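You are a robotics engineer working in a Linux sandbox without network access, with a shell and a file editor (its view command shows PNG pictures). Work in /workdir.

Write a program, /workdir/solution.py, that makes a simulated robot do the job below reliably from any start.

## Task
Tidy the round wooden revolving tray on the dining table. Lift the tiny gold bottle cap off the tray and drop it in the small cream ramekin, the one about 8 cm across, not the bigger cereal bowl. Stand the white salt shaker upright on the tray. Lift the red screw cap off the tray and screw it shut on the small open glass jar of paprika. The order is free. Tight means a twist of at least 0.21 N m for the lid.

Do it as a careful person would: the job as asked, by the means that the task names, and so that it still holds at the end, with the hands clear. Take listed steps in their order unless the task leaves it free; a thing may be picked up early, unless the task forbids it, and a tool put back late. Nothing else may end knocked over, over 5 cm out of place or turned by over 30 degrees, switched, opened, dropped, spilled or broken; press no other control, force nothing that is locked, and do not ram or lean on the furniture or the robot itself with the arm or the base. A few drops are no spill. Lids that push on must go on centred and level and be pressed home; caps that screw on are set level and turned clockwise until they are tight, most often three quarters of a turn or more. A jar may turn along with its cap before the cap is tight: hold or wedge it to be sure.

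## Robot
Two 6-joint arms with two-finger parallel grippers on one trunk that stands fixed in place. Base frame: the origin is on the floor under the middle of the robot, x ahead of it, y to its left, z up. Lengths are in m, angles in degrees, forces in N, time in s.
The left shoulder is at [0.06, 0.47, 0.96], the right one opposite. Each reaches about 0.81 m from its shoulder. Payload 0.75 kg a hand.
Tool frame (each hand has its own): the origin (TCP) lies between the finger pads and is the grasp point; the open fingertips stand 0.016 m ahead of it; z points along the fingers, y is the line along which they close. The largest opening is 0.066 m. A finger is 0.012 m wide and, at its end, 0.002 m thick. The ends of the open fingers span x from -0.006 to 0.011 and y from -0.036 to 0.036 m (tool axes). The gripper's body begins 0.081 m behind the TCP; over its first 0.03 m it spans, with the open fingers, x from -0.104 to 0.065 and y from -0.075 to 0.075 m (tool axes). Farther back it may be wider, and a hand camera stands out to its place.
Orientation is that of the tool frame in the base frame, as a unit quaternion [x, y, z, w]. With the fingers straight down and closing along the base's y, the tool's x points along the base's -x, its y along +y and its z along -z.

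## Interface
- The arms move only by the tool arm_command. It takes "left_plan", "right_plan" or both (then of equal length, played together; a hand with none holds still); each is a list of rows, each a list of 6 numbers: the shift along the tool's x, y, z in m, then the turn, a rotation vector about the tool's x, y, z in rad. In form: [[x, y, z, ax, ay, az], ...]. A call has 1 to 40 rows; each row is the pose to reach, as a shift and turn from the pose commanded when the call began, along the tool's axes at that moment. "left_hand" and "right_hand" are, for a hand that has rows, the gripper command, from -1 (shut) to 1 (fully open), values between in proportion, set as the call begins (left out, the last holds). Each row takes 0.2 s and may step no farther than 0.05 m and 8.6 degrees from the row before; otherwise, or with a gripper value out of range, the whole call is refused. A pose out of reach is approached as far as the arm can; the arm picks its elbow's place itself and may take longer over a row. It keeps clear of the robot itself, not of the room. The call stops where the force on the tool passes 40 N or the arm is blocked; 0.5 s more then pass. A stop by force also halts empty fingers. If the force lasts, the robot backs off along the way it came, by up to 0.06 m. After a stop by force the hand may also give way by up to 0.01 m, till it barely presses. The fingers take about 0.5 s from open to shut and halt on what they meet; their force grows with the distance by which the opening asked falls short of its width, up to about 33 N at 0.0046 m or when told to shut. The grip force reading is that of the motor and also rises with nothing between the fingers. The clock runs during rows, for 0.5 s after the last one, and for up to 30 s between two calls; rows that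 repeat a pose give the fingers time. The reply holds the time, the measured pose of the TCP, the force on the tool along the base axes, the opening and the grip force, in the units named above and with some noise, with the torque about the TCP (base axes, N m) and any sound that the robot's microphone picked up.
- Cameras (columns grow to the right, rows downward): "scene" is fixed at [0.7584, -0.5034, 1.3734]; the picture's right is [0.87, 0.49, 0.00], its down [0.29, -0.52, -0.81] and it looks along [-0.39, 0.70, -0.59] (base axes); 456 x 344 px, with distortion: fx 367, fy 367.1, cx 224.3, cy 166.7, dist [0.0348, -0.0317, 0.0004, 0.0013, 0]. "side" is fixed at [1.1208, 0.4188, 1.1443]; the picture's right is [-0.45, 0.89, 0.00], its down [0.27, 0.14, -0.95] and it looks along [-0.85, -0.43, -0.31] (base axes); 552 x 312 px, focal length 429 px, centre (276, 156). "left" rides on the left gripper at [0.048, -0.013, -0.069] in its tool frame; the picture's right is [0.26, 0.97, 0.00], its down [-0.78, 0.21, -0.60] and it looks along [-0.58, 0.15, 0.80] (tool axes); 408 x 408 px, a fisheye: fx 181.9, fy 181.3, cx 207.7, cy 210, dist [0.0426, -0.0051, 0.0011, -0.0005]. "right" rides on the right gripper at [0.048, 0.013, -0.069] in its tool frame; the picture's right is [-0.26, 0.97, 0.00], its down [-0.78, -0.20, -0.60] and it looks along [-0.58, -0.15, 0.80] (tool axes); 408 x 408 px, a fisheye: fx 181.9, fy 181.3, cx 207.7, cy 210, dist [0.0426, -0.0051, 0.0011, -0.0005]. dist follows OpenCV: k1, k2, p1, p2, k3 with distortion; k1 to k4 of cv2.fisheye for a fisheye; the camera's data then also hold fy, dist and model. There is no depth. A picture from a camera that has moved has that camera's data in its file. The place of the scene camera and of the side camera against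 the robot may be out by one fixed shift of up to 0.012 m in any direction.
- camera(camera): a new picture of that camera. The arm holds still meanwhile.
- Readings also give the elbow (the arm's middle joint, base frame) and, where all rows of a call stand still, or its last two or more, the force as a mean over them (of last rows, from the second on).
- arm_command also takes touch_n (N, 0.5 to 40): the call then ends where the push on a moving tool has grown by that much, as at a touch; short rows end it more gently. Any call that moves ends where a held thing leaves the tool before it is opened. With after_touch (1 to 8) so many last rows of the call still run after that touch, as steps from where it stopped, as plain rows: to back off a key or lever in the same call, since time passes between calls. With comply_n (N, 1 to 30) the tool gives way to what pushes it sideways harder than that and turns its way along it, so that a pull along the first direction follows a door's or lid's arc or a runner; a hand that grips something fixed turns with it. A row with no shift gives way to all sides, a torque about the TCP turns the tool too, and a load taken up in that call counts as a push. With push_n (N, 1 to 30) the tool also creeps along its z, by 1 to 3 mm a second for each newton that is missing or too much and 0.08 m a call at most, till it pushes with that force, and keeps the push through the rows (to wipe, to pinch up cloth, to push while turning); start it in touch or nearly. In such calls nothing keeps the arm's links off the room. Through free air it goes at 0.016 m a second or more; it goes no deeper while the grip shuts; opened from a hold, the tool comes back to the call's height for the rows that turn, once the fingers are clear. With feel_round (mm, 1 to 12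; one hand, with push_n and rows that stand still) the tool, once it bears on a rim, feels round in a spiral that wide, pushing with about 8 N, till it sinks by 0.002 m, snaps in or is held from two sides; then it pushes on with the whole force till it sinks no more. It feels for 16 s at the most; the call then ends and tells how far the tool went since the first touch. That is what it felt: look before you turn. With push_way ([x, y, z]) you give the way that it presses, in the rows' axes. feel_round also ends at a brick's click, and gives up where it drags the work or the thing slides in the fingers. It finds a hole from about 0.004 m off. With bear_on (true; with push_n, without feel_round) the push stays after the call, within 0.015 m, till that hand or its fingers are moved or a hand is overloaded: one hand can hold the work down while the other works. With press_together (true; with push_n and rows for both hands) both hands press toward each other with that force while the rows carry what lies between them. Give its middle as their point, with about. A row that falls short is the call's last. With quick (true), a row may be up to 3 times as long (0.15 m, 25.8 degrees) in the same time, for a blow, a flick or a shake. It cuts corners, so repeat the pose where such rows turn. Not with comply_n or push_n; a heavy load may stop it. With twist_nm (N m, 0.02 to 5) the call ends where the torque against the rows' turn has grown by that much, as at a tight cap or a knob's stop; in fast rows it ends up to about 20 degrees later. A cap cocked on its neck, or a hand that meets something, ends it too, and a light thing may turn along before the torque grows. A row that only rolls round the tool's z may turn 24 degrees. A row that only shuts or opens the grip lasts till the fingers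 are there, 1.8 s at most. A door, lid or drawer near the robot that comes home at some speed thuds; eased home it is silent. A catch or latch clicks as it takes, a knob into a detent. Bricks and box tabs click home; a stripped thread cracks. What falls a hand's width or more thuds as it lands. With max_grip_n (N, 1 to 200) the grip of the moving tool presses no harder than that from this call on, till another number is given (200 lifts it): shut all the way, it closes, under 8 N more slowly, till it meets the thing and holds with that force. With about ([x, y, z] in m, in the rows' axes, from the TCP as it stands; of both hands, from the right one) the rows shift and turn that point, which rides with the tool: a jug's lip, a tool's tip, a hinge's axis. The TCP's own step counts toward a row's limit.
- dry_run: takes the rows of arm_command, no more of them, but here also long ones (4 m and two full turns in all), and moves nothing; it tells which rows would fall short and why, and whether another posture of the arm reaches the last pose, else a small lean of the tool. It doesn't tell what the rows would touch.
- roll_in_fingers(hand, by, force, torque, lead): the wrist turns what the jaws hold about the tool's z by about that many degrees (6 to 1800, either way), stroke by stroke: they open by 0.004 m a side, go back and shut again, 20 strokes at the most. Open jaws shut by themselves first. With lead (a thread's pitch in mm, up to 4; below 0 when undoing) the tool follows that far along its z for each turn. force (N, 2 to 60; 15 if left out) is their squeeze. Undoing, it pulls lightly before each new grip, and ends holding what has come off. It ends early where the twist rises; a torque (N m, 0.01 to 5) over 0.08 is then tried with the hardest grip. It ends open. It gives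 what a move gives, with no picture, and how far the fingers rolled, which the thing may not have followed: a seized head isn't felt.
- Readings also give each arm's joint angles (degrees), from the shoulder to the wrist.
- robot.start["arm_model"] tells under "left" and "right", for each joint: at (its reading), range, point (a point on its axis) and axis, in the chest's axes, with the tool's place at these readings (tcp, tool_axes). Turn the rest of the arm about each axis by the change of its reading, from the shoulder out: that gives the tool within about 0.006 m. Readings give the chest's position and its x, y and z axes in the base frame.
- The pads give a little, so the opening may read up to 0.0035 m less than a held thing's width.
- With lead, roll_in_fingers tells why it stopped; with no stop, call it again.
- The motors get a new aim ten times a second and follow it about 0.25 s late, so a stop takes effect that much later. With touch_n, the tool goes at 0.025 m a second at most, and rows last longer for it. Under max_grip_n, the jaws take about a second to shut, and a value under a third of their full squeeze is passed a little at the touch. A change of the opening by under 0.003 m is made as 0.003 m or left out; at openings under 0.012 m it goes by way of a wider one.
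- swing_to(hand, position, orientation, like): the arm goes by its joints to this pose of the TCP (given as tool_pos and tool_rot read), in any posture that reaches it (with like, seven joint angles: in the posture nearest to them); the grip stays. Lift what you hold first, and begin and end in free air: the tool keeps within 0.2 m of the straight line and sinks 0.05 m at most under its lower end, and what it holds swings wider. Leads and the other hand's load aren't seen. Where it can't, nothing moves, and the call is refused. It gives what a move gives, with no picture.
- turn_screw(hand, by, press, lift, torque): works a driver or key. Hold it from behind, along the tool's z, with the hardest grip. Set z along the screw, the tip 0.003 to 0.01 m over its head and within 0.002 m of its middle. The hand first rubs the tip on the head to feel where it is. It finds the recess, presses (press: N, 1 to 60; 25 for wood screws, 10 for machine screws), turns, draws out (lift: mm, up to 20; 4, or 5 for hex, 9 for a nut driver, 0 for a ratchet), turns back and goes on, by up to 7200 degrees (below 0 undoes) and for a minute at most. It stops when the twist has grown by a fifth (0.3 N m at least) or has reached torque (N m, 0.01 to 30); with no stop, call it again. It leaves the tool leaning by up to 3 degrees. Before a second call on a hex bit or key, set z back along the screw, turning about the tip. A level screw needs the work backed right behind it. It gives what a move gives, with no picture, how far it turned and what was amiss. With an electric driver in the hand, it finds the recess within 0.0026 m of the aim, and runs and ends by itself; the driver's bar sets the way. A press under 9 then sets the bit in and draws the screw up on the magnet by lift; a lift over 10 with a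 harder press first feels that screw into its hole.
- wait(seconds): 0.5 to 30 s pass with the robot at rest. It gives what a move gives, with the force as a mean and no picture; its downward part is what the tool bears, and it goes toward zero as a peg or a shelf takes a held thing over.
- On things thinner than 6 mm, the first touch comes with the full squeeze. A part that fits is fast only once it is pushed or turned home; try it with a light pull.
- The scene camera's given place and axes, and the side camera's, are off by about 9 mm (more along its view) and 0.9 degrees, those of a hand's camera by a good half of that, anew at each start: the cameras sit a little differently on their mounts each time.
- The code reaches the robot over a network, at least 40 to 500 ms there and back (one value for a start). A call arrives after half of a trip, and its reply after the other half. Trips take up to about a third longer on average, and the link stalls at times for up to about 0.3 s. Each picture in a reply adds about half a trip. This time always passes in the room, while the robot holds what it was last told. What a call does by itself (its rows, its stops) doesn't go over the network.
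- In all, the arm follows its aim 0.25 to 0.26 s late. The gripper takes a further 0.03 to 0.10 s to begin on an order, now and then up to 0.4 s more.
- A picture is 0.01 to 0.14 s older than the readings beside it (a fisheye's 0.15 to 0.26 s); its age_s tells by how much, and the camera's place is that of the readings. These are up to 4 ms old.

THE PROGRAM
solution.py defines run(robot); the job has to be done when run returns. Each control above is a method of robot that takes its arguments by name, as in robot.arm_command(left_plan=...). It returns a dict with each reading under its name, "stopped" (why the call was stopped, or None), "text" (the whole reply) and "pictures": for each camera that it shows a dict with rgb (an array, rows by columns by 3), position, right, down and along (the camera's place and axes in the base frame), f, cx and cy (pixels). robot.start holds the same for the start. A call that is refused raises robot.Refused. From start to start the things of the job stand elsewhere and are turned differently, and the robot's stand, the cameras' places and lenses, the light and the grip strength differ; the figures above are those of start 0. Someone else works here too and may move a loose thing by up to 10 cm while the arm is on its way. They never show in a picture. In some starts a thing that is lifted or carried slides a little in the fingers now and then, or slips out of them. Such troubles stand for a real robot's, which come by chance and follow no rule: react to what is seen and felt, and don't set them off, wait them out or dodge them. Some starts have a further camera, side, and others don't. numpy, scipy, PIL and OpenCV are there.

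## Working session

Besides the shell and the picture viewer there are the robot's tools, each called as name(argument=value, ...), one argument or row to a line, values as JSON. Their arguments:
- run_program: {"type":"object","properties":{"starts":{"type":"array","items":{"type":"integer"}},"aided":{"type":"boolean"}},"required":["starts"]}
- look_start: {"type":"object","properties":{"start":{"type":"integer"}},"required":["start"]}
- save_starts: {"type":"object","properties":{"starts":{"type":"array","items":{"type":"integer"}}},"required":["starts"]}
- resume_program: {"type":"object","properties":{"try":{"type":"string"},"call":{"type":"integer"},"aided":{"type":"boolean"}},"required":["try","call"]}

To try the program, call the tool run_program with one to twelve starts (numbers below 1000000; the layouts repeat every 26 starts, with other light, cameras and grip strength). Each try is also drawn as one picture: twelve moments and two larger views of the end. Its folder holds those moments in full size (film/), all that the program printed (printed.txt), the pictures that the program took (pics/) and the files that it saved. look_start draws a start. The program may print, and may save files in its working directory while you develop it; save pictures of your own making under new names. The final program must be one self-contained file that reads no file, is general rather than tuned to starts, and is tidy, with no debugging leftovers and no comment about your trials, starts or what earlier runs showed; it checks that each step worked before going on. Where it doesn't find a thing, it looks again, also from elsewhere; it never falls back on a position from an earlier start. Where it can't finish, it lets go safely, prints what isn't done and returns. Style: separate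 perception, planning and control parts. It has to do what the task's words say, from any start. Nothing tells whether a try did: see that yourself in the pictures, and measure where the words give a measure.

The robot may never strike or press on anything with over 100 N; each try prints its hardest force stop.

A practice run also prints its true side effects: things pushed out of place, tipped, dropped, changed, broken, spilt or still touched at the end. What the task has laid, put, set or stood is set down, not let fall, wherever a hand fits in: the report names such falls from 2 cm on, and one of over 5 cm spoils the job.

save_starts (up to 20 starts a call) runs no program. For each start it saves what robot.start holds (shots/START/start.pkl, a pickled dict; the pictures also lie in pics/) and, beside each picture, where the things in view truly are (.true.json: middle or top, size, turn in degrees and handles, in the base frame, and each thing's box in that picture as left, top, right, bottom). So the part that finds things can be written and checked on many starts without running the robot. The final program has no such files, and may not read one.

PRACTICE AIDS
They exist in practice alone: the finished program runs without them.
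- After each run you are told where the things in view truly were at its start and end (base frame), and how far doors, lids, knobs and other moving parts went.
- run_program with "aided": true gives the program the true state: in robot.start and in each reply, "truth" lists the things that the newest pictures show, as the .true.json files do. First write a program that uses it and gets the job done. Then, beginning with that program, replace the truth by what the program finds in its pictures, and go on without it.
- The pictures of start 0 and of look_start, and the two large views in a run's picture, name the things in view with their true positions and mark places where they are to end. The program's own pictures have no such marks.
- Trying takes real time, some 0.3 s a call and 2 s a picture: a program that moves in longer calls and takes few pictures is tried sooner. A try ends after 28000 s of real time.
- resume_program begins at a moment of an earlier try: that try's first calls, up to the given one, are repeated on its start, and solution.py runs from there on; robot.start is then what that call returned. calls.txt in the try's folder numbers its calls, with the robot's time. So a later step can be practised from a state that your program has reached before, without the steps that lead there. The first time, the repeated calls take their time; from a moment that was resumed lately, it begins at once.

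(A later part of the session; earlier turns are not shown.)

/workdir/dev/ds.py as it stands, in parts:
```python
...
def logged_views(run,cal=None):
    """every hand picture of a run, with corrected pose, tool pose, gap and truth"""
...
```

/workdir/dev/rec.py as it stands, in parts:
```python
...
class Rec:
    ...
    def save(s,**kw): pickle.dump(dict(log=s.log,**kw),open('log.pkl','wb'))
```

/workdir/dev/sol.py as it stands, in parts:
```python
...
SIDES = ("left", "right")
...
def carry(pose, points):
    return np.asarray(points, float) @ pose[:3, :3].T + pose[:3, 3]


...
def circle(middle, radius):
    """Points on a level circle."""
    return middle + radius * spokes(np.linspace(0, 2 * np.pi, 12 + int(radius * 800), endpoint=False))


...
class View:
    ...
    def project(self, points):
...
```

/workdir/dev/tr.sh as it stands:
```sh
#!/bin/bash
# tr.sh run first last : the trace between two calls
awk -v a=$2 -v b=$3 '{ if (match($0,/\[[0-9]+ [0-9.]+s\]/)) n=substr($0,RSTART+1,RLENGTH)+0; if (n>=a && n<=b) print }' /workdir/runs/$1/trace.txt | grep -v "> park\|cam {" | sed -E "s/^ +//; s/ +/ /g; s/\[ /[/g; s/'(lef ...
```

```bash
cd /workdir; cat dev/src/f_ctrl.py
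```

```text
# ======================================================================================
# Control
# ======================================================================================

class Friction:
    """How far a joint's command must lie beyond its angle: a sag, and a lag along the way it moves.

    Both are learnt, joint by joint, from where moves in free air end.
    """

    SAG = np.array([0.0, -1.2, -0.2, 0.0, -0.1, 0.0]) * DEG
    LAG = np.array([0.12, 1.05, 0.35, 0.15, 0.18, 0.18]) * DEG

    def __init__(self):
        self.state = np.c_[self.SAG, self.LAG]
        self.doubt = np.array([np.diag([(0.5 * DEG) ** 2, (0.25 * lag) ** 2]) for lag in self.LAG])
        self.way = np.zeros(6)

    def head(self, step):
        """Notes a step of the joints; gives the way in which each now bears, from -1 to 1."""
        self.way = np.clip(self.way + step / (0.08 * DEG), -1, 1)
        return self.way

    def offset(self, way):
        return self.state[:, 0] + self.state[:, 1] * way

    def unsettle(self, sag, lag=0.0):
        self.doubt[:, 0, 0] += sag ** 2
        self.doubt[:, 1, 1] += lag ** 2

    def learn(self, shortfall, travel):
        self.unsettle((0.04 + travel) * self.LAG + 0.02 * DEG, (0.02 + 0.4 * travel) * self.LAG)
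        for joint in np.flatnonzero(np.abs(self.way) == 1):
            slope, doubt = np.array([1.0, self.way[joint]]), self.doubt[joint]
            gain = doubt @ slope / (slope @ doubt @ slope + ((0.08 + travel) * DEG) ** 2)
            self.state[joint] += gain * np.clip(shortfall[joint], -2 * self.LAG[joint], 2 * self.LAG[joint])
            doubt -= np.outer(gain, slope @ doubt)
        self.state[:, 1] = np.clip(self.state[:, 1], 0.4 * self.LAG, 2 * self.LAG)


class Arm:
    """One arm, spoken to in true poses."""

    STIFFNESS = np.array([40.0, 170.0, 150.0, 10.0, 35.0, 10.0])    # of the joints, in N m a radian
    TOUCH = 14.0                                                    # a force in N that friction does not account for

    def __init__(self, rig, side):
        self.rig, self.side = rig, side
        self.chain = rig.calibration.chains[side]
        self.friction = Friction()
        self.aim = self._read_pose()    # the pose last commanded, as the motors reckon it
        self.eye = None                 # the camera's place in the tool frame
        self.load = None

    def _reading(self, name):
        return np.array(self.rig.readings[f"{self.side}_{name}"], float)

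    def _read_pose(self):
        return make_pose(self._reading("tool_pos"), Rotation.from_quat(self._reading("tool_rot")).as_matrix())

    @property
    def angles(self):
        return self.chain.blend(self._read_pose(), self._reading("joint angles")[self.chain.index] * DEG)

    @property
    def pose(self):
        return self.rig.calibration.tool_pose(self.side, self.angles)

    @property
    def shoulder(self):
        return self.chain.shoulder - self.rig.calibration.table

    @property
    def gap(self):
        return float(self._reading("finger_gap"))

    @property
    def twist(self):
        """The torque on the tool against a clockwise roll."""
        return float(-self._reading("torque") @ self.pose[:3, 2])

    def resume(self):
        """After a stop the arm is commanded to where it stands."""
        self.aim = self._read_pose()
        self.friction.unsettle(0.5 * Friction.LAG)

    @property
    def least_slope(self):
        """How far the upper arm must rise from the shoulder, to stay off that joint's end."""
        return self.chain.least_slope - self.rig.calibration.zeros(self.side)[1] + 0.7 * DEG

    def chain_pose(self, pose):
        return self.rig.calibration.chain_pose(self.side, pose)

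    def angles_for(self, pose, near):
        zeros = self.rig.calibration.zeros(self.side)
        return self.chain.solve(self.chain_pose(pose), near + zeros) - zeros

    def posture_for(self, pose):
        """The joint angles for pose with the elbow bent upward and the forearm rolled as little as can be."""
        down, left = wrist_bends(self, pose)
        towards = heading((0, 0), wrist_from_shoulder(self, pose)) * self.chain.axes[0, 2]
        return self.angles_for(pose, np.array([towards, 0, 90 * DEG, 0, np.copysign(np.hypot(down, left), down), 0]))

    def reading_error(self, pose):
        """How far from the hand's true place the motors reckon its body, at pose."""
        read = self.chain.forward(self.posture_for(pose))[0]
        return carry(read, -0.09 * UP) - self.rig.calibration.table - carry(pose, -0.09 * UP)

    def swing(self, pose):
        """Goes to pose joint by joint, which also leads out of a full stretch and through a straight wrist."""
        for angles in np.linspace(self.angles, self.posture_for(pose), 3)[1:]:
            aim, like = self.chain.forward(angles)[0], np.zeros(7)
            like[self.chain.index] = angles / DEG
            self.friction.head(angles - self.angles)
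            self.rig.call("swing_to", {self: aim}, hand=self.side, position=aim[:3, 3].tolist(), like=like.tolist(),
                          orientation=Rotation.from_matrix(aim[:3, :3]).as_quat().tolist())
        self.friction.unsettle(0.3 * Friction.LAG)

    def commands(self, poses, press):
        """The motor poses that bring the tool through the poses, pressing down with a force; the last joint angles."""
        friction, path = self.friction, [self.angles]
        for pose in poses:
            path.append(self.angles_for(pose, path[-1]))
        before = friction.way
        offsets = [friction.offset((before + friction.head(path[1] - path[0])) / 2)]
        offsets += [friction.offset(friction.head(end - start)) for start, end in zip(path, path[1:])]
        rows = [self.chain.forward(angles + offset - press * self.chain.slopes(angles)[1][2] / self.STIFFNESS)[0]
                for angles, offset in zip(path, offsets)]
        return self._spaced(rows + rows[-1:]), path[-1]

    def _spaced(self, commands):
        """The commands with more in between, so that no row is too long."""
        result, last = [], self.aim
        for command in commands:
            step = between(last, command)
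            count = int(max(np.linalg.norm(step[:3]) / 0.049, np.linalg.norm(step[3:]) / (8.5 * DEG))) + 1
            result += [nudged(last, step * (k + 1) / count) for k in range(count)]
            last = command
        return result

    def rows(self, commands):
        steps = [inverse(self.aim) @ command for command in commands]
        return [np.r_[step[:3, 3], rotvec_of(step[:3, :3])].tolist() for step in steps]

    def follow(self, poses):
        """Goes through the poses in free air."""
        self.rig.move({self: poses})

    def go(self, pose, step=0.02):
        """Goes straight to pose in free air."""
        self.follow(line(self.pose, pose, step))

    def creep(self, poses):
        """Goes to each pose in turn, so that each move corrects the one before."""
        for pose in poses:
            self.go(pose)

    def work(self, poses, press=0.0):
        """Goes through the poses in touch with something, pressing down with a force."""
        self.rig.play({self: self.commands(poses, press)[0]})

    def _sink(self, pose, depth, step):
        """Goes down in steps through pose and on by depth; yields how far the tool sinks with each."""
        heights = np.arange(self.pose[2, 3] - pose[2, 3], -depth - step, -step)[1:]
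        commands = self.commands([raised(pose, height) for height in heights], 0.0)[0]
        self.rig.play({self: commands[:-len(heights)]})
        for command in commands[-len(heights):-1]:
            height = self.pose[2, 3]
            self.rig.play({self: [command] * 2})
            yield height - self.pose[2, 3]

    def lower_to_touch(self, pose, depth):
        """Goes down through pose and on by depth at most; tells whether something stops the tool or bears on it."""
        before = np.inf    # a joint may stick for a single step
        for sunk in self._sink(pose, depth + 0.003, 0.0027):
            if before + sunk < 0.0016 or self._reading("force")[2] > self.TOUCH:
                return True
            before = sunk
        return False

    def lower_to(self, pose):
        """Goes down the last few millimetres to pose without passing it by much."""
        steps = self._sink(pose, 0.003, 0.001)
        while self.pose[2, 3] > pose[2, 3] + 0.0005 and next(steps, None) is not None:
            pass

    def relax(self):
        """Commands the joints to where they stand, so that they bear neither way against their friction."""
        self.friction.way = np.zeros(6)
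        self.rig.play({self: self._spaced([self.chain.forward(self.angles + self.friction.offset(0))[0]])})

    def roll(self, angle, advance):
        """Rolls the hand clockwise about its fingers and moves it along them."""
        self.rig.play({self: self._spaced([self.aim @ make_pose(advance * UP, turn(angle * UP))])})

    def settle(self, pose, within=0.001, tries=4):
        """Corrects the command until the tool truly stands at pose, in free air."""
        for _ in range(tries):
            error = between(self.pose, pose)
            if np.linalg.norm(error[:3] * (1, 1, 0.5)) < within and np.linalg.norm(error[3:]) < 10 * within:
                return
            self.go(pose)

    def grip(self, gap):
        """Opens or shuts the fingers to gap while the arm stands."""
        self.rig.play({self: [self.aim] * 2}, **{f"{self.side}_hand": float(np.clip(2 * gap / FULL_GAP - 1, -1, 1))})

    def holds(self, shape):
        """Whether the shut fingers stand as far apart as the thing is wide."""
        return 0.58 < self.gap / BITES[shape].width < 1

    def check_load(self):
        if self.load and not self.holds(self.load.shape):
            raise Trouble(f"the {self.load.shape.name} slipped out of the fingers")

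    def look(self):
        view = self.rig.picture(self.side)
        self.place_view(view, self.angles, self.gap)
        return view

    def place_view(self, view, angles, gap):
        """Puts a picture taken at these joint angles where its camera truly was."""
        tool = self.rig.calibration.tool_pose(self.side, angles)
        view.pose = self.rig.calibration.camera_pose(self.side, angles, view.pose)
        view.hide_hand(tool, gap, self.load is not None)
        self.eye = carry(inverse(tool), view.eye)


class Rig:
    """The robot: its readings, its calibration and its two arms."""

    CHUNK = 40

    def __init__(self, robot):
        self.robot = robot
        self.readings = dict(robot.start)
        chest = np.array(robot.start["chest position"])
        self.calibration = Calibration({side: Chain(robot.start["arm_model"][side], chest) for side in SIDES})
        self.arms = {side: Arm(self, side) for side in SIDES}

    def picture(self, camera):
        return View(self.robot.camera(camera=camera)["pictures"][camera])

    def move(self, paths):
        """Takes arms along their paths together, through free air."""
        for tries_left in (2, 1, 0):
            starts = {arm: arm.pose for arm in paths}
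            plans = {arm: arm.commands(poses, 0.0) for arm, poses in paths.items()}
            try:
                self.play({arm: plan[0] for arm, plan in plans.items()})
                break
            except ForceStop:
                # Near a straight elbow the joints' friction alone can read as a push; a real one stops it again.
                if not (tries_left and any(arm.angles[2] < 60 * DEG for arm in paths)):
                    raise
                paths = {arm: poses[np.argmin([np.linalg.norm(between(arm.pose, pose)) for pose in poses]):]
                         for arm, poses in paths.items()}
        for arm, (_, angles) in plans.items():
            arm.friction.learn(angles - arm.angles, np.linalg.norm(between(starts[arm], arm.pose)[:3]))

    def play(self, commands, **options):
        """Plays lists of motor poses, one for each arm that is to move."""
        count = max(map(len, commands.values()))
        commands = {arm: poses + poses[-1:] * (count - len(poses)) for arm, poses in commands.items()}
        for first in range(0, count, self.CHUNK):
            parts = {arm: poses[first:first + self.CHUNK] for arm, poses in commands.items()}
            plans = {f"{arm.side}_plan": arm.rows(part) for arm, part in parts.items()}
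            self.call("arm_command", {arm: part[-1] for arm, part in parts.items()}, **plans, **options)

    def call(self, control, aims, **arguments):
        """Makes a call that moves arms to new aims."""
        try:
            reply = getattr(self.robot, control)(**arguments)
        except self.robot.Refused as refusal:
            raise Trouble(f"a move was refused ({refusal})") from refusal
        self.readings.update(reply)
        stop = reply["stopped"] or next((key for key in reply if "out of reach" in key), None)
        for arm, aim in aims.items():
            if stop:
                arm.resume()
            else:
                arm.aim = aim
        if stop:
            raise (ForceStop if "passed its limit" in stop else Trouble)(f"a move was stopped ({stop})")
```

```bash
cd /workdir; grep -l "missed the bottle cap" runs/0[2-4]*/printed.txt runs/0[2-4]*/trace.txt 2>/dev/null | xargs -n1 dirname | sort -u | tr '\n' ' '; echo; ls -d runs/0[2-4]* | wc -l; dev/tr.sh 044_start217 70 100 150 | grep "best_place\|pinp\|h:"; cat dev/tracer.py
```

```text
runs/025_start7 runs/026_start17 runs/026_start22 runs/031_start6 runs/041_start214 runs/041_start215 runs/044_start217 runs/044_start224 
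129
= best_place(bottle cap) -> ([583. 85. 27.] 0.698) err [-5. 1.]
= best_place(bottle cap) -> ([584. 84. 27.] 0.784) err [-4. 0.]
= best_place(bottle cap) -> ([583. 85. 27.] 0.721) err [-5. 1.]
[78 144.6s] arm2 {h: 0.3} l p[581.8 87.4 84.1] t21 y-0 l0 F[6 -6 5] T0.02 g42.6 
= best_place(bottle cap) -> ([584. 84. 27.] 0.579) err [-4. 0.]
= pinpoint(bottle cap [584. 84. 27.]) -> [582.8 85.2 27. ]
[89 158.7s] arm2 {h: -1.0} l p[578.7 91.7 45.4] t21 y-0 l0 F[-7 4 2] T0.04 g25.5 
[95 187.5s] arm2 {h: 0.21} l p[400.1 336. 58.2] t21 y-30 l-0 F[-4 0 3] T0.09 g39.6 
[97 190.0s] arm2 {h: 0.82} l p[399.9 336.3 58.1] t21 y-30 l-0 F[0 -1 -4] T0.07 g59.7 
[99 193.4s] arm2 {h: 1.0} l p[388.8 348.2 118.9] t21 y-31 l-0 F[0 0 -9] T0.05 g65.7 
"""dev only: wraps the program with a call log and a trace"""
import sys,pickle,functools,traceback,copy,time
sys.path.insert(0,'/workdir/dev')
import numpy as np
np.set_printoptions(precision=1,suppress=True,linewidth=220)
K={'tray':'middle of the revolving tray','bottle cap':'bottle cap','red cap':'lid','jar':'spice jar','capped jar':'spice jar','ramekin':'ramekin','salt shaker':'salt shaker'}
class Rec:
    def __init__(s,robot,out):
        s.r=robot; s.start=robot.start; s.Refused=robot.Refused; s.log=[('start',{},robot.start)]; s.truth={}; s.seen(robot.start); s.out=out; s.t=0; s.job=None; s.extra=[]
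    def seen(s,r):
        for t in r.get('truth') or []: s.truth[t['name']]=t
    def __getattr__(s,n):
        f=getattr(s.r,n)
        def g(**kw):
            try: r=f(**kw)
            except Exception as e:
                s.out('  ! %s refused: %s'%(n,e)); raise
            s.log.append((n,kw,r)); s.seen(r); s.t=r.get('time',s.t)
            s.extra.append((len(s.log)-1,dict(copy.deepcopy(s.job.rig.calibration.length_errors),level=copy.deepcopy(s.job.rig.calibration.level_errors)) if s.job else {}))
            o=[]
            for side in ('left','right'):
                if side+'_plan' in kw or kw.get('hand')==side:
                    try:
                        a=s.job.rig.arms[side]; s.job.rig.readings.update(r); P=a.pose; st=s.S.stance(a,P)
                        o.append('%s p%s t%.0f y%.0f l%.0f F%s T%.2f g%.1f'%(side[0],P[:3,3]*1000,*(st[3:]/s.S.DEG),np.round(r[side+'_force']).astype(int),a.twist,a.gap*1000))
                    except Exception as e: o.append(repr(e))
            opts={k:v for k,v in kw.items() if not k.endswith('_plan')}
            rows=max([len(v) for k,v in kw.items() if k.endswith('_plan')],default=0)
            notes=[(k,v) for k,v in r.items() if 'reach' in k or 'sound' in k or 'heard' in k]
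            s.out('  [%d %.1fs] %s%s %s %s %s %s'%(len(s.log)-1,s.t,n[:3],rows or '',{k:(round(v,2) if isinstance(v,float) else v) for k,v in opts.items() if not isinstance(v,list)} or '',' | '.join(o),('STOP '+r['stopped'][:90]) if r.get('stopped') else '',notes or ''))
            return r
        return g
def show(S,v):
    if isinstance(v,S.Shape): return v.name
    if isinstance(v,S.Arm): return v.side
    if isinstance(v,S.Choice): return 'Choice(%.0f %s t%.0f y%.0f)'%(v.cost,v.arm.side,*(S.stance(v.arm,v.pose)[3:5]/S.DEG))
    if isinstance(v,np.ndarray) and v.shape==(4,4): return 'P'+str(v[:3,3]*1000)
    if isinstance(v,np.ndarray) and v.shape==(3,): return str(v*1000)
    if isinstance(v,(float,np.floating)): return '%.3f'%v
    if isinstance(v,tuple) and not hasattr(v,'_fields'): return '('+' '.join(show(S,x) for x in v)+')'
    if isinstance(v,(bool,np.bool_,int,str,type(None))): return str(v)
    return '.'
def traced(S,robot,main=None):
    f=open('trace.txt','w'); depth=[0]
    def out(t): f.write(' '*depth[0]+t+'\n'); f.flush()
    rec=Rec(robot,out); rec.S=S
    def wrap(owner,name,quiet=False):
        g=getattr(owner,name)
        @functools.wraps(g)
        def h(*a,**k):
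            t='%s(%s)'%(name,' '.join(x for x in (show(S,x) for x in a) if x!='.'))
            if not quiet: out('> '+t); depth[0]+=1
            try: r=g(*a,**k)
            except S.Trouble as e:
                if not quiet: depth[0]-=1
                if not getattr(e,'told',0): e.told=1; out('TROUBLE in %s: %s'%(t,e)); rec.nt=getattr(rec,'__dict__').get('nt',0)+1; rec.nt<=6 and print('[%d] T: %s'%(len(rec.log)-1,str(e)[:100]))
                raise
            if not quiet: depth[0]-=1
            if quiet or r is not None:
                extra=''
                if name=='best_place':
                    tr=rec.truth.get(K.get(a[1].name)); t='best_place(%s)'%a[1].name
                    if tr and r[0] is not None: extra=' err %s'%((r[0][:2]-np.array(tr.get('centre',tr.get('top')))[:2])*1000)
                out('= %s -> %s%s'%(t if quiet else name,show(S,r),extra))
            return r
        setattr(owner,name,h)
    for c in (S.Handler,S.Job):
        for n,g in list(vars(c).items()):
            if callable(g) and not isinstance(g,staticmethod) and not n.startswith('_') and n not in ('other','placed','whereabouts','spot','note','tray_angle','travel','park','withdraw'): wrap(c,n)
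    wrap(S.Scene,'best_place',True); wrap(S.Scene,'best_side_place',True); wrap(S.Scene,'rescue',True); wrap(S.Scene,'station',True); wrap(S.Calibration,'fit',True)
    for n in getattr(S,'TRACE',('jar_axis','lid_from_above','lid_from_beside','cap_shows_in','screwing_stroke','pinpoint')):
        if hasattr(S,n): wrap(S,n,True)
    init=S.Job.__init__
    def init2(self,r): rec.job=self; init(self,r)
    S.Job.__init__=init2
    try: (main or S.run)(rec)
    except Exception: out(traceback.format_exc()); print(traceback.format_exc()[-350:])
    finally:
        print('calls',len(rec.log),'pics',sum(n=='camera' for n,_,_ in rec.log),'time %.0f'%rec.t)
        j=rec.job
        pickle.dump(dict(log=rec.log,extra=rec.extra,values=j.rig.calibration.values,places={k.name:v for k,v in j.scene.places.items()}),open('log.pkl','wb'))
```

```bash
cd /workdir; cat dev/src/d_find.py
```

```text
# ======================================================================================
# Perception: finding the things
# ======================================================================================

REDNESS = np.array([1.0, -2.0, 1.0])


def ramp(value, nothing, full):
    return np.clip((value - nothing) / (full - nothing), 0, 1)


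def hue_and_chroma(rgb):
    """Hue from 0 (red) to 1 (yellow), and chroma from 0 (grey) to 1, for warm colours."""
    red, green, blue = np.moveaxis(rgb.astype(np.float32), -1, 0)
    return (green - blue) / np.maximum(red - blue, 1), (red - blue) / np.maximum(red, 1)


def red(rgb):
    hue, chroma = hue_and_chroma(rgb)
    return ramp(hue, 0.36, 0.26) * ramp(chroma, 0.08, 0.18)


def crimson(rgb):
    """A strict red, which dark wood is not."""
    return ramp(rgb @ REDNESS / np.maximum(rgb[..., 0], 1), 0.25, 0.5)


def glossy_red(rgb):
    return np.maximum(red(rgb), 0.75 * ramp(rgb.min(-1), 190.0, 220.0))


def pale(rgb):
    return ramp(np.abs(hue_and_chroma(rgb)[1]), 0.48, 0.35) * ramp(rgb.max(-1), 80.0, 130.0)


def glossy_gold(rgb):
    hue, chroma = hue_and_chroma(rgb)
    warm = np.maximum(ramp(hue, 0.25, 0.55), ramp(chroma, 0.2, 0.1)) * ramp(chroma, -0.2, -0.08)
    return warm * ramp(rgb.max(-1), 50.0, 80.0)


def wooden(rgb):
    hue, chroma = hue_and_chroma(rgb)
    return ramp(np.abs(hue - 0.5), 0.25, 0.15) * ramp(chroma, 0.25, 0.4)


class Shape(NamedTuple):
    """A round thing, and how it is known from above: by a circular edge and by a coloured patch."""

    name: str           # the same for all forms of one thing
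    radius: float
    height: float
    edge: tuple         # height and radius
    patch: tuple        # height and radius
    tint: Callable
    convincing: float   # the least score that counts as seeing it in a single picture


TRAY = Shape("tray", 0.165, 0.040, (0.027, 0.155), (0.027, 0.14), wooden, 0.25)
CAP = Shape("bottle cap", 0.0145, 0.006, (0.005, 0.0138), (0.006, 0.010), glossy_gold, 0.45)
EDGEWISE_CAP = CAP._replace(height=0.028, convincing=0.47)
LID = Shape("red cap", 0.0195, 0.018, (0.017, 0.019), (0.018, 0.015), glossy_red, 0.45)
RAMEKIN = Shape("ramekin", 0.042, 0.041, (0.040, 0.041), (0.038, 0.034), pale, 0.42)
SHAKER = Shape("salt shaker", 0.021, 0.082, (0.069, 0.0155), (0.072, 0.011), pale, 0.5)
FALLEN_SHAKER = SHAKER._replace(radius=0.058, height=0.042, convincing=0.65)    # placed by its waist
JAR = Shape("jar", 0.0215, 0.1005, (0.099, 0.0165), (0.050, 0.012), red, 0.24)
CAPPED_JAR = Shape("jar", 0.0215, 0.106, (0.105, 0.019), (0.106, 0.016), glossy_red, 0.45)
TRAY_FLOOR = 0.027
SHAKER_PROFILE = ((0.0, 0.008, 0.058, 0.069, 0.077), (0.018, 0.021, 0.0145, 0.016, 0.012))    # heights, radii
WAIST, FALLEN_WAIST, FALLEN_DIP = 0.058, 0.017, 5 * DEG    # its waist's height, upright and fallen; its head's dip


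def from_afar(shape):
    """How a thing is known from a distance: the glass jar by the top of its paprika."""
    return JAR._replace(edge=(0.058, 0.018), patch=(0.058, 0.012), convincing=0.45) if shape is JAR else shape


def edge_directions(rgb):
    """The edges of a picture as complex numbers: the angle is twice the normal's, the size up to 1."""
    lab = cv2.GaussianBlur(cv2.cvtColor(rgb, cv2.COLOR_RGB2Lab) * np.float32([0.6, 1.5, 1.5]), (0, 0), 0.9)
    slope = (cv2.Sobel(lab, -1, 0, 1) + 1j * cv2.Sobel(lab, -1, 1, 0)) / 8
    return (slope ** 2).sum(-1) / ((np.abs(slope) ** 2).sum(-1) + 3.0 ** 2)


def level_grid(middle, half, step):
    """Points in the level plane through middle, up to half away along x and along y."""
    xs, ys = (c + step * np.arange(-round(h / step), round(h / step) + 1) for c, h in zip(middle, half))
    return np.stack(np.meshgrid(xs, ys, middle[2], indexing="ij"), -1)[:, :, 0]


def score_places(shape, views, middle, half, step):
    """A grid of places for the thing's foot, and how well its edge and patch show at each, up to 1."""
    count = int(shape.edge[1] / step) + 4
    offsets = step * (np.arange(-count, count + 1)[:, None] + 1j * np.arange(-count, count + 1))
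    ring = np.exp(-0.5 * ((np.abs(offsets) - shape.edge[1]) / (0.5 * step + 0.0002)) ** 2)
    ring, radial = ring / ring.sum(), np.exp(2j * np.angle(offsets))
    disc = (np.abs(offsets) <= shape.patch[1]) / (np.abs(offsets) <= shape.patch[1]).sum()
    grid = level_grid(middle, np.add(half, count * step), step)
    fit, tint, weights = np.zeros((3,) + grid.shape[:2])
    for view in views:
        rgb, clear = view.sample(grid + shape.edge[0] * UP)
        clear = cv2.erode(clear, np.ones((3, 3)))
        edges, edge_seen = edge_directions(rgb) * clear, cv2.filter2D(clear, -1, ring)
        rgb, clear = view.sample(grid + shape.patch[0] * UP)
        patch_seen = cv2.filter2D(clear, -1, disc)
        sight = view.eye - grid - shape.edge[0] * UP
        distance = np.linalg.norm(sight, axis=-1)
        steepness = ramp(sight[..., 2] / distance, np.minimum(2 * distance, 0.45), 0.8)
        weight = ramp(edge_seen, 0.4, 0.9) * ramp(patch_seen, 0.2, 0.7) * steepness / distance ** 2
        fit += weight / np.maximum(edge_seen, 0.4) * (cv2.filter2D(edges.real, -1, ring * radial.real)
                                                      + cv2.filter2D(edges.imag, -1, ring * radial.imag))
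        tint += weight / np.maximum(patch_seen, 0.2) * cv2.filter2D(shape.tint(rgb) * clear, -1, disc)
        weights += weight
    inner = (slice(count, -count),) * 2
    return grid[inner], (np.maximum(fit, 0) * tint ** 2 / (weights + 1.0) ** 3)[inner]


def shows(shape, view, place):
    """Whether the thing's colour shows where its patch should be, from any side."""
    rgb, clear = view.sample(np.array([circle(place + shape.patch[0] * UP, 0.6 * shape.patch[1])]))
    return (shape.tint(rgb) * clear).sum() >= 0.3 * clear.sum()


def shaker_outline(axis, sight):
    """Points on the salt shaker's outline along a line of sight, from its waist; the outward direction at each."""
    heights, fan = np.arange(0.006, 0.073, 0.006), np.arange(-50, 51, 25) * DEG
    aside = unit(np.cross(axis, sight))
    headward, footward = unit(np.cross(sight, aside)), np.cross(axis, aside) * np.sign(axis @ sight)
    spine, flank = np.outer(heights - WAIST, axis), np.outer(np.interp(heights, *SHAKER_PROFILE), aside)
    head, foot = (np.outer(np.sin(fan), aside) + np.outer(np.cos(fan), way) for way in (headward, footward))
    return (np.vstack([spine + flank, spine - flank, 0.008 * axis + 0.016 * head, 0.018 * foot - WAIST * axis]),
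            np.vstack([unit(flank), -unit(flank), head, [-headward] * len(foot)]))


def shaker_fit(view, waists, axis, margin=0.0012):
    """For each place of the salt shaker's waist: how sharply its outline shows, and how pale it is inside."""
    outline, outward = shaker_outline(axis, waists.mean(0) - view.eye)
    inner, seen = view.sample(waists[:, None] + outline - margin * outward)
    outer, clear = view.sample(waists[:, None] + outline + margin * outward)
    step, counts = np.linalg.norm(outer.astype(float) - inner, axis=-1), seen * clear
    weights = counts / np.maximum(counts.sum(1, keepdims=True), 0.7 * len(outline))
    return (weights * step / (step + 30)).sum(1), (weights * pale(inner)).sum(1)


def fallen_axis(towards):
    return np.cos(FALLEN_DIP) * spokes(towards) - np.sin(FALLEN_DIP) * UP


def fallen_shaker_scores(view, places, towards, margin):
    sharp, inside = shaker_fit(view, places + FALLEN_WAIST * UP, fallen_axis(towards), margin)
    return sharp * np.sqrt(inside)


def edgewise_cap_scores(view, places, towards, margin):
    """For each place of the bottle cap on edge: how well it shows as a deep gold blob that ends on both sides."""
    def contrast(first, second):
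        step = np.linalg.norm(first.astype(float) - second, axis=-1)
        return step / (step + 15)

    axis, middles = spokes(towards), places[:, None] + CAP.edge[1] * UP
    rim = spokes(np.arange(0, 360, 15) * DEG)[:, :2] @ (np.cross(axis, UP), UP)
    outward = unit(np.cross(np.cross(axis, rim), middles - view.eye))
    outward *= np.sign((outward * rim).sum(-1, keepdims=True))
    outline = middles + CAP.edge[1] * rim + CAP.height / 2 * np.sign(outward @ axis)[..., None] * axis
    (inner, seen), (outer, clear) = (view.sample(outline + way * margin * outward) for way in (-1, 1))
    hue, chroma = hue_and_chroma(inner)
    gold = ramp(hue, 0.25, 0.35) * ramp(chroma - np.maximum(hue_and_chroma(outer)[1], 0.48), 0.0, 0.1)
    ends = contrast(*(view.sample(middles + reach * rim[::12])[0] for reach in (0.011, 0.018)))
    return (seen * clear * contrast(inner, outer)).mean(1) * np.sqrt(gold.mean(1) * ends.min(1))


# The things that may lie on their sides: how they are scored; the step and the margin of a first, rough search.
ON_SIDE = {FALLEN_SHAKER: (fallen_shaker_scores, 0.004, 0.005), EDGEWISE_CAP: (edgewise_cap_scores, 0.003, 0.0025)}


def best_on_side(form, view, places):
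    """The score, the place and the axis' direction of the likeliest thing on its side near places."""
    score, step, rough_margin = ON_SIDE[form]

    def best(places, towards, margin):
        scores = score(view, places, towards, margin)
        return scores.max(), places[scores.argmax()], towards

    rough = [best(places, towards, rough_margin) for towards in np.arange(0, 360, 15) * DEG]
    return max((best(level_grid(place, (2 * step,) * 2, 0.001).reshape(-1, 3), towards + change, 0.0012)
                for _, place, towards in sorted(rough, key=lambda fit: -fit[0])[:6]
                for change in np.arange(-9, 10, 3) * DEG), key=lambda fit: fit[0])


def pinpoint(shape, view, place):
    """The exact place of a flat cylinder, from its top edge and the near part of its foot."""
    around = spokes(np.arange(0, 360, 10) * DEG)
    near = around[around @ spokes(heading(place, view.eye)) > 0.3]
    outward = np.vstack([around, near])
    outline = shape.edge[1] * outward + np.outer(np.arange(len(outward)) < len(around), shape.height * UP)
    places = level_grid(place, (0.004, 0.004), 0.0004).reshape(-1, 3)
    inner, outer = (view.sample(places[:, None] + outline + way * outward)[0] for way in (-0.0007, 0.0007))
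    return places[np.sqrt(np.linalg.norm(outer.astype(float) - inner, axis=-1)).sum(1).argmax()]


def red_edge(view, points, outward, reach):
    """How far along outward from each point a red thing ends, and how sharply."""
    along = np.arange(-reach, reach, 0.0001)
    rgb = view.sample(points[:, None] + along[:, None] * outward[:, None])[0]
    fall = -np.gradient(cv2.GaussianBlur(rgb @ REDNESS, (0, 0), 3, sigmaY=0.1), axis=1)
    return along[fall.argmax(1)], np.maximum(fall.max(1), 1e-6)


def robust_fit(slopes, values, weights, prior=0.0):
    """Least squares that pays little heed to values which are off by over a few tenths of a millimetre."""
    solution = np.zeros(slopes.shape[1])
    for scale in (0.004, 0.002, 0.001, 0.0005, 0.0003):
        weighted = slopes.T * weights / (1 + ((values - slopes @ solution) / scale) ** 2)
        solution = np.linalg.solve(weighted @ slopes + np.diag(prior + np.full(len(solution), 1e-6)), weighted @ values)
    return solution, np.mean(np.abs(values - slopes @ solution) < 0.0005)


def jar_axis(view, place):
    """The jar's place, from the disc of paprika that shows through its mouth from straight above."""
    outward, middle, radius = spokes(np.arange(0, 360, 5) * DEG), place + 0.07 * UP, 0.0142
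    for reach in (0.005, 0.002):
        offsets, sharpness = red_edge(view, middle + radius * outward, outward, reach)
        change, agreement = robust_fit(np.c_[outward[:, :2], np.ones(len(outward))], offsets, sharpness)
        middle, radius = middle + (*change[:2], 0), radius + change[2]
    return middle - 0.07 * UP if agreement > 0.6 else None


def lid_from_above(view, lid):
    """The pose of the held red cap's foot, from its near lower edge and its far upper edge; lid is the expected one."""
    fan = spokes(heading((0, 0), carry(inverse(lid), view.eye)) + np.arange(-54, 55, 3) * DEG)
    points = np.vstack([LID.radius * fan, 0.017 * UP - 0.0188 * fan])
    for reach in (0.007, 0.0025, 0.0012):
        normals = unit(np.cross(np.cross(UP, points), points - carry(inverse(lid), view.eye)))
        normals *= np.sign((normals * (points - LID.height / 2 * UP)).sum(1, keepdims=True))
        offsets, sharpness = red_edge(view, carry(lid, points), normals @ lid[:3, :3].T, reach)
        shift, agreement = robust_fit(normals, offsets, sharpness / sharpness.mean(), prior=np.array([0, 0, 0.15]))
        lid = lid @ make_pose(shift)
    return lid if agreement > 0.6 else None


def lid_from_beside(view, foot):
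    """How far from the expected foot the red cap on the jar shows from the side, if it shows."""
    near, heights = heading(foot, view.eye), np.arange(0.0013, 0.017, 0.0019)
    fan, aside = LID.radius * spokes(near + np.arange(-63, 64, 9) * DEG), spokes(near + np.pi / 2)
    inside = np.vstack([fan + height * UP for height in heights])
    around = np.vstack([fan + height * UP for height in (-0.0027, -0.0007, 0.0185, 0.0205)]
                       + [np.outer(heights, UP) + reach * aside for reach in (-0.022, -0.02, 0.02, 0.022)])
    shift = np.zeros(3)
    for step, count in ((0.0025, 12), (0.0005, 7)):
        shifts = shift + step * np.array(list(itertools.product(range(-count, count + 1), repeat=3)))
        within, without = (crimson(view.sample(foot + shifts[:, None] + points)[0]) for points in (inside, around))
        scores = within.mean(1) - without.mean(1) - 60 * (shifts ** 2).sum(1)
        shift = shifts[scores.argmax()]
    return shift if scores.max() > 0.35 else None


def within_long_edges(top):
    """A map of the table top without what lies beyond the line of a long straight edge, such as a chair's seat."""
    cells = np.moveaxis(np.indices(top.shape), 0, -1)
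    border = cells[top > cv2.erode(top, np.ones((3, 3)), iterations=2)]
    kept = top.copy()
    for normal in spokes(np.arange(0, 360) * DEG)[:, :2]:
        depths, counts = np.unique(np.round(border @ normal), return_counts=True)
        beyond = cells @ normal > depths[counts.argmax()] + 2
        if counts.max() > 75 and top[beyond].sum() < 0.3 * top.sum():
            kept[beyond] = 0
    return kept


def table_margin(views, grid, tray):
    """How many cells within the table top each point of a level grid lies; the top has the tray's colour."""
    chromas = []
    for view in views:
        rgb, clear = view.sample(grid)
        counts = (clear > 0) & (unit(view.eye - grid)[..., 2] > 0.6) & (rgb.max(-1) > 70)
        chromas.append(np.ma.masked_array(hue_and_chroma(rgb)[1], ~counts))
    chroma = np.ma.median(np.ma.array(chromas), axis=0).filled(0)
    top = (chroma > 0.8 * np.median(chroma[apart(grid, tray) < TRAY.radius])).astype(np.uint8)
    top = cv2.morphologyEx(top, cv2.MORPH_CLOSE, np.ones((5, 5)))
    cv2.drawContours(top, cv2.findContours(top, cv2.RETR_EXTERNAL, cv2.CHAIN_APPROX_SIMPLE)[0], -1, 1, cv2.FILLED)
    return cv2.distanceTransform(within_long_edges(top), cv2.DIST_L2, 5)


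def cap_shows_in(view, ramekin):
    """Whether the bottle cap shows in the ramekin: by its gold or, where glare makes it white, by its outline."""
    grid = level_grid(ramekin + RAMEKIN.height * UP, (0.04, 0.04), 0.0007)
    rgb, clear = view.sample(grid)
    chroma = hue_and_chroma(rgb)[1][(apart(grid, ramekin) < 0.033) & (clear > 0)]
    gold = len(chroma) and np.mean(chroma > np.median(chroma) + 0.3) > 0.02
    return bool(gold or score_places(CAP, [view], ramekin + 0.006 * UP, (0.018, 0.018), 0.001)[1].max() > 0.5)
```

```bash
cd /workdir; cat dev/src/c_cam.py; sed -n 1,28p dev/src/a_head.py; cat dev/ds.py | head -40
```

```text
# ======================================================================================
# Perception: cameras and calibration
# ======================================================================================

class View:
    """A picture with its camera's lens and place."""

    FINGER_TIP = np.array([(x, y, 0.018) for x in (-0.004, 0.005) for y in (-0.002, 0.005)])
    FINGER_ROOT = np.array([(x, y, -0.055) for x in (-0.026, 0.025) for y in (-0.001, 0.04)])

    def __init__(self, picture):
        self.rgb = np.ascontiguousarray(picture["rgb"])
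        self.pose = make_pose(picture["position"], from_axes([picture[k] for k in ("right", "down", "along")]))
        self.focal = np.array([picture["f"], picture.get("fy", picture["f"])], float)
        self.centre = np.array([picture["cx"], picture["cy"]], float)
        self.fisheye = picture.get("model") == "fisheye"
        self.dist = np.array(picture.get("dist", np.zeros(5)), float)
        self.clear = np.ones(self.rgb.shape[:2], np.uint8)    # 1 where the hand hides nothing

    @property
    def eye(self):
        return self.pose[:3, 3]

    def _bend(self, angle):
        return 1 + sum(k * angle ** (2 * i + 2) for i, k in enumerate(self.dist))

    def project(self, points):
        local = (np.asarray(points, float) - self.eye) @ self.pose[:3, :3]
        if self.fisheye:
            radius = np.hypot(local[..., 0], local[..., 1]) + 1e-12
            angle = np.minimum(np.arctan2(radius, local[..., 2]), 1.6)
            flat = local[..., :2] * (angle * self._bend(angle) / radius)[..., None]
        else:
            k1, k2, p1, p2, k3 = self.dist
            x, y = np.moveaxis(np.clip(local[..., :2] / np.maximum(local[..., 2:], 1e-6), -1.2, 1.2), -1, 0)
            r2 = x * x + y * y
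            gain = 1 + r2 * (k1 + r2 * (k2 + r2 * k3))
            flat = np.stack([x * gain + 2 * p1 * x * y + p2 * (r2 + 2 * x * x),
                             y * gain + p1 * (r2 + 2 * y * y) + 2 * p2 * x * y], -1)
        return flat * self.focal + self.centre

    def bearings(self, pixels):
        """Unit rays through the pixels of a hand camera, along the camera's own axes."""
        flat = (np.asarray(pixels, float) - self.centre) / self.focal
        angle = bent = np.linalg.norm(flat, axis=-1, keepdims=True) + 1e-12
        for _ in range(8):
            angle = bent / self._bend(angle)
        return np.concatenate([flat * np.sin(angle) / bent, np.cos(angle)], -1)

    def hide_hand(self, tool, gap, loaded):
        """Blanks out a hand camera's dark border, its own hand and, if loaded, a small thing between the fingers."""
        rays = self.bearings(np.moveaxis(np.indices(self.clear.shape)[::-1], 0, -1))
        self.clear[(rays[..., 2] < 0.47) | (rays @ self.pose[:3, :3].T @ tool[:3, 2] < 0.25)] = 0
        share = np.linspace(0, 1, 30)[:, None, None]
        finger = (1 - share) * self.FINGER_TIP + share * self.FINGER_ROOT + (0, gap / 2, 0)
        pieces = [piece * (1, mirror, 1) for piece in np.hstack([finger[:-1], finger[1:]]) for mirror in (1, -1)]
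        if loaded:
            pieces.append(np.vstack([circle(height * UP, gap / 2 + 0.003) for height in (gap - 0.042, 0.018)]))
        for piece in pieces:
            corners = np.round(self.project(carry(tool, piece))).astype(np.int32)
            cv2.fillConvexPoly(self.clear, cv2.convexHull(corners), 0)

    def sample(self, points):
        """The colours seen at a grid of points, and whether each is in clear view."""
        columns, rows = np.moveaxis(self.project(points).astype(np.float32), -1, 0)
        return (cv2.remap(self.rgb, columns, rows, cv2.INTER_LINEAR),
                cv2.remap(self.clear, columns, rows, cv2.INTER_NEAREST).astype(np.float32))


class Calibration:
    """What the readings get wrong: each joint's zero, each hand camera's mount, the table's height.

    Features matched between the hand cameras' pictures must be seen along rays that meet, and
    those on the table top must meet in one level plane.
    """

    SPREAD = np.r_[np.tile([2 * DEG] * 6 + [0.004] * 3 + [0.35 * DEG] * 3, 2), 0.01]
    USUAL_TABLE_HEIGHT = 0.75

    def __init__(self, chains):
        self.chains = chains
        self.values = np.zeros(len(self.SPREAD))
        self.length_errors = dict.fromkeys(SIDES, 0.0)              # how much longer each hand has proved by touch
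        self.level_errors = {side: np.zeros(3) for side in SIDES}   # how far off each is reckoned when it is held level

    def _of(self, side):
        return self.values[12 * SIDES.index(side):][:12]

    def zeros(self, side):
        return self._of(side)[:6]

    @property
    def table(self):
        """The table frame's origin in the base frame."""
        return (self.USUAL_TABLE_HEIGHT + self.values[-1]) * UP

    def felt(self, side, error):
        """Takes in that the fingertips, at a touch, were reckoned too high by error."""
        self.length_errors[side] = np.clip(self.length_errors[side] + error, -0.012, 0.012)

    def _shift(self, side, pose):
        return self.table + self.level_errors[side] * (1 - pose[2, 2] ** 2)

    def _hand_pose(self, side, angles):
        pose = self.chains[side].forward(angles + self.zeros(side))[0]
        return make_pose(-self._shift(side, pose)) @ pose

    def tool_pose(self, side, angles):
        return self._hand_pose(side, angles) @ make_pose(self.length_errors[side] * UP)

    def chain_pose(self, side, pose):
        """Where the arm's chain ends, in the base frame, when the tool truly stands at pose."""
        return make_pose(self._shift(side, pose)) @ pose @ make_pose(-self.length_errors[side] * UP)

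    def camera_pose(self, side, angles, read_pose):
        mount = inverse(self.chains[side].forward(angles)[0]) @ read_pose
        return self._hand_pose(side, angles) @ nudged(mount, self._of(side)[6:])

    def fit(self, shots):
        """Fits to shots, a list of (side, joint angles, view as read); gives the agreeing matches' count."""
        features = [self._features(view) for _, _, view in shots]
        for gate, scales in ((0.2, (0.06, 0.04, 0.02, 0.01, 0.006, 0.004, 0.003)), (0.02, (0.003,) + (0.002,) * 5)):
            matches = self._match(features, self._poses(shots), gate)
            for scale in scales:
                self._improve(shots, matches, scale, with_table=gate < 0.1)
        return int((np.abs(self._misfit(shots, matches)[0]) < 0.004).sum())

    def _poses(self, shots):
        return np.array([self.camera_pose(side, angles, view.pose) for side, angles, view in shots])

    @staticmethod
    def _features(view):
        lit = (cv2.medianBlur(view.rgb.max(2), 9) > 60).astype(np.uint8)
        sift = cv2.SIFT_create(1200, contrastThreshold=0.008, edgeThreshold=8, enable_precise_upscale=True)
        points, looks = sift.detectAndCompute(cv2.cvtColor(view.rgb, cv2.COLOR_RGB2GRAY),
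                                              cv2.erode(lit, np.ones((7, 7), np.uint8)))
        if len(points) < 2:
            return np.zeros((0, 3)), np.zeros((0, 128))
        return view.bearings([p.pt for p in points]), np.sqrt(looks / looks.sum(1, keepdims=True))

    @staticmethod
    def _match(features, poses, gate):
        found = [np.zeros((0, 8))]
        for i, j in itertools.combinations(range(len(poses)), 2):
            (rays_i, looks_i), (rays_j, looks_j) = features[i], features[j]
            if not (len(rays_i) and len(rays_j)):
                continue
            planes = unit(np.cross(rays_i @ poses[i, :3, :3].T, poses[j, :3, 3] - poses[i, :3, 3]))
            unlike = np.sqrt(np.maximum(0, 2 - 2 * looks_i @ looks_j.T))
            unlike[np.abs(planes @ poses[j, :3, :3] @ rays_j.T) > gate] = 9
            best, second = np.partition(unlike, 1, axis=1)[:, :2].T
            mate = unlike.argmin(1)
            keep = (best < 0.8 * second) & (best < 0.45) & (unlike.argmin(0)[mate] == np.arange(len(mate)))
            keep &= np.linalg.norm(rays_i - rays_j[mate], axis=1) > 0.02    # else it rides with the hand
            found.append(np.c_[np.tile([i, j], (keep.sum(), 1)), rays_i[keep], rays_j[mate[keep]]])
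        return np.vstack(found)

    def _misfit(self, shots, matches):
        """For each match, as angles: by how much its rays miss each other, and miss on the table top."""
        poses = self._poses(shots)
        first, second = poses[matches[:, 0].astype(int)], poses[matches[:, 1].astype(int)]
        u = np.einsum("nij,nj->ni", first[:, :3, :3], matches[:, 2:5])
        v = np.einsum("nij,nj->ni", second[:, :3, :3], matches[:, 5:8])
        base = second[:, :3, 3] - first[:, :3, 3]
        across_u, across_v = np.cross(base, u), np.cross(base, v)
        miss = (across_u * v).sum(1) / np.sqrt((across_u ** 2 + across_v ** 2).sum(1) + 1e-12)
        on_table = u * (first[:, 2, 3] / np.maximum(-u[:, 2], 1e-3))[:, None]
        along = (np.cross(unit(on_table - base), v) * unit(across_u)).sum(1) / 2
        return miss, np.where((u[:, 2] < -0.5) & (v[:, 2] < -0.5), along, 1.0)

    def _improve(self, shots, matches, scale, with_table):
        misfit = np.concatenate(self._misfit(shots, matches))
        weight = 1 / (1 + (misfit / scale) ** 2) ** 2
        weight[len(matches):] *= weight[:len(matches)] * with_table
        weight /= (3 * scale) ** 2
        slopes = np.zeros((len(misfit), len(self.values)))
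        for k in range(len(self.values)):
            self.values[k] += 1e-6
            slopes[:, k] = (np.concatenate(self._misfit(shots, matches)) - misfit) / 1e-6
            self.values[k] -= 1e-6
        normal = slopes.T @ (slopes * weight[:, None]) + np.diag(self.SPREAD ** -2)
        self.values -= np.linalg.solve(normal, slopes.T @ (weight * misfit) + self.values / self.SPREAD ** 2)


"""Tidy the revolving tray: bottle cap into the ramekin, red cap onto the jar, salt shaker onto the tray.

Lengths are in metres and angles in radians. Poses are 4 x 4 matrices in the table frame: the
robot's base frame, raised so that the table top is z = 0.
"""
import contextlib
import functools
import itertools
from collections import Counter
from typing import Callable, NamedTuple

import cv2
import numpy as np
from scipy.spatial.transform import Rotation

SIDES = ("left", "right")
UP = np.array([0.0, 0.0, 1.0])
DEG = np.pi / 180


class Trouble(Exception):
    """A step could not be done."""


class ForceStop(Trouble):
    """The robot stopped a move because of the force that it read."""


import pickle,glob,sys,numpy as np,cv2
sys.path.insert(0,'/workdir/dev')
from sol import *
np.set_printoptions(precision=2,suppress=True,linewidth=200)
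def mk(d):
    v=View.__new__(View); v.__dict__.update(d); return v
def prep(v,gap=0.066):
    v.clear=np.ones(v.rgb.shape[:2],np.uint8); v.hide_hand(v.tool,gap,False)
def load(run):
    D=pickle.load(open(f'/workdir/runs/{run}/log.pkl','rb')); st=D['log'][0][2]
    chest=np.array(st['chest position']); cal=Calibration({s:Chain(st['arm_model'][s],chest) for s in SIDES}); cal.values=D['values']
    sv=[]
    for s,q,d in D['shots']:
        v=mk(dict(d)); v.pose=cal.camera_pose(s,q,v.pose); v.side=s; v.tool=cal.tool_pose(s,q); prep(v); sv.append(v)
    cu=[]
    for n,s,p,d,t in D.get('views',[]):
        v=mk(d); v.side=s; v.tool=p; v.name=n; v.truth=t; prep(v); cu.append(v)
    return dict(cal=cal,survey=sv,close=cu,truth=D.get('truth0'),start=st,D=D)
RUNS=sorted(r.split('/')[-1] for r in glob.glob('/workdir/runs/018_*') if '.' not in r.split('/')[-1])
def logged_views(run,cal=None):
    """every hand picture of a run, with corrected pose, tool pose, gap and truth"""
    D=pickle.load(open(f'/workdir/runs/{run}/log.pkl','rb')); st=dict(D['log'][0][2]); chest=np.array(st['chest position'])
    cal=Calibration({s:Chain(st['arm_model'][s],chest) for s in SIDES}); cal.values=D['values']; out=[]; T={}
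    for i,(n,kw,r) in enumerate(D['log']):
        st.update(r); x=dict(D.get('extra',[])).get(i,{})
        if 'level' in x: cal.level_errors=x['level']; cal.length_errors={s:x[s] for s in SIDES}
        for t in r.get('truth') or []: T[t['name']]=t
        if n=='camera' and kw['camera'] in SIDES:
            s=kw['camera']; ch=cal.chains[s]; q=ch.blend(make_pose(st[s+'_tool_pos'],Rotation.from_quat(st[s+'_tool_rot']).as_matrix()),np.array(st[s+'_joint angles'])[ch.index]*DEG)
            v=View(r['pictures'][s]); v.pose=cal.camera_pose(s,q,v.pose); v.tool=cal.tool_pose(s,q); v.gap=st[s+'_finger_gap']; v.hide_hand(v.tool,v.gap,v.gap<0.042); v.call=i; v.side=s; v.truth=dict(T); out.append(v)
    return out
```

```bash
cd /workdir; cat > /tmp/tips.py <<'E'
import sys,glob,os; sys.path.insert(0,'/workdir/dev')
from ds import *
from PIL import Image
def sil(run):
    V=logged_views(run); out={}
    for s in SIDES:
        vs=[v for v in V if v.side==s and v.call<37]
        out[s]=(vs[0],np.sort(np.array([v.rgb.max(-1) for v in vs]),0)[-2])
    return out
if __name__=='__main__':
    tiles=[]
    for run in sys.argv[1:]:
        o=sil(run); row=[]
        for s in SIDES:
            v,m=o[s]
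            for sg in (-1,1):
                P=np.array([(x,sg*(v.gap/2+y),0.016) for x in (-0.006,0,0.006) for y in (0,0.002)])
                px=v.project(carry(v.tool,P)); c=np.round(px.mean(0)).astype(int)
                t=cv2.resize(np.clip(m[c[1]-20:c[1]+20,c[0]-20:c[0]+20]*1.5,0,255).astype(np.uint8),None,fx=8,fy=8,interpolation=cv2.INTER_NEAREST); t=np.dstack([t]*3)
                for p in px: cv2.circle(t,tuple(np.round((p-c+20+0.5)*8).astype(int).tolist()),3,(255,0,0),-1)
                row.append(t)
        tiles.append(np.hstack(row))
    Image.fromarray(np.vstack(tiles)).save('/tmp/tips.png')
E
rm -f /tmp/tips.png; python3 /tmp/tips.py 044_start217 044_start224 044_start212 041_start214
```

```text
(no output)
```

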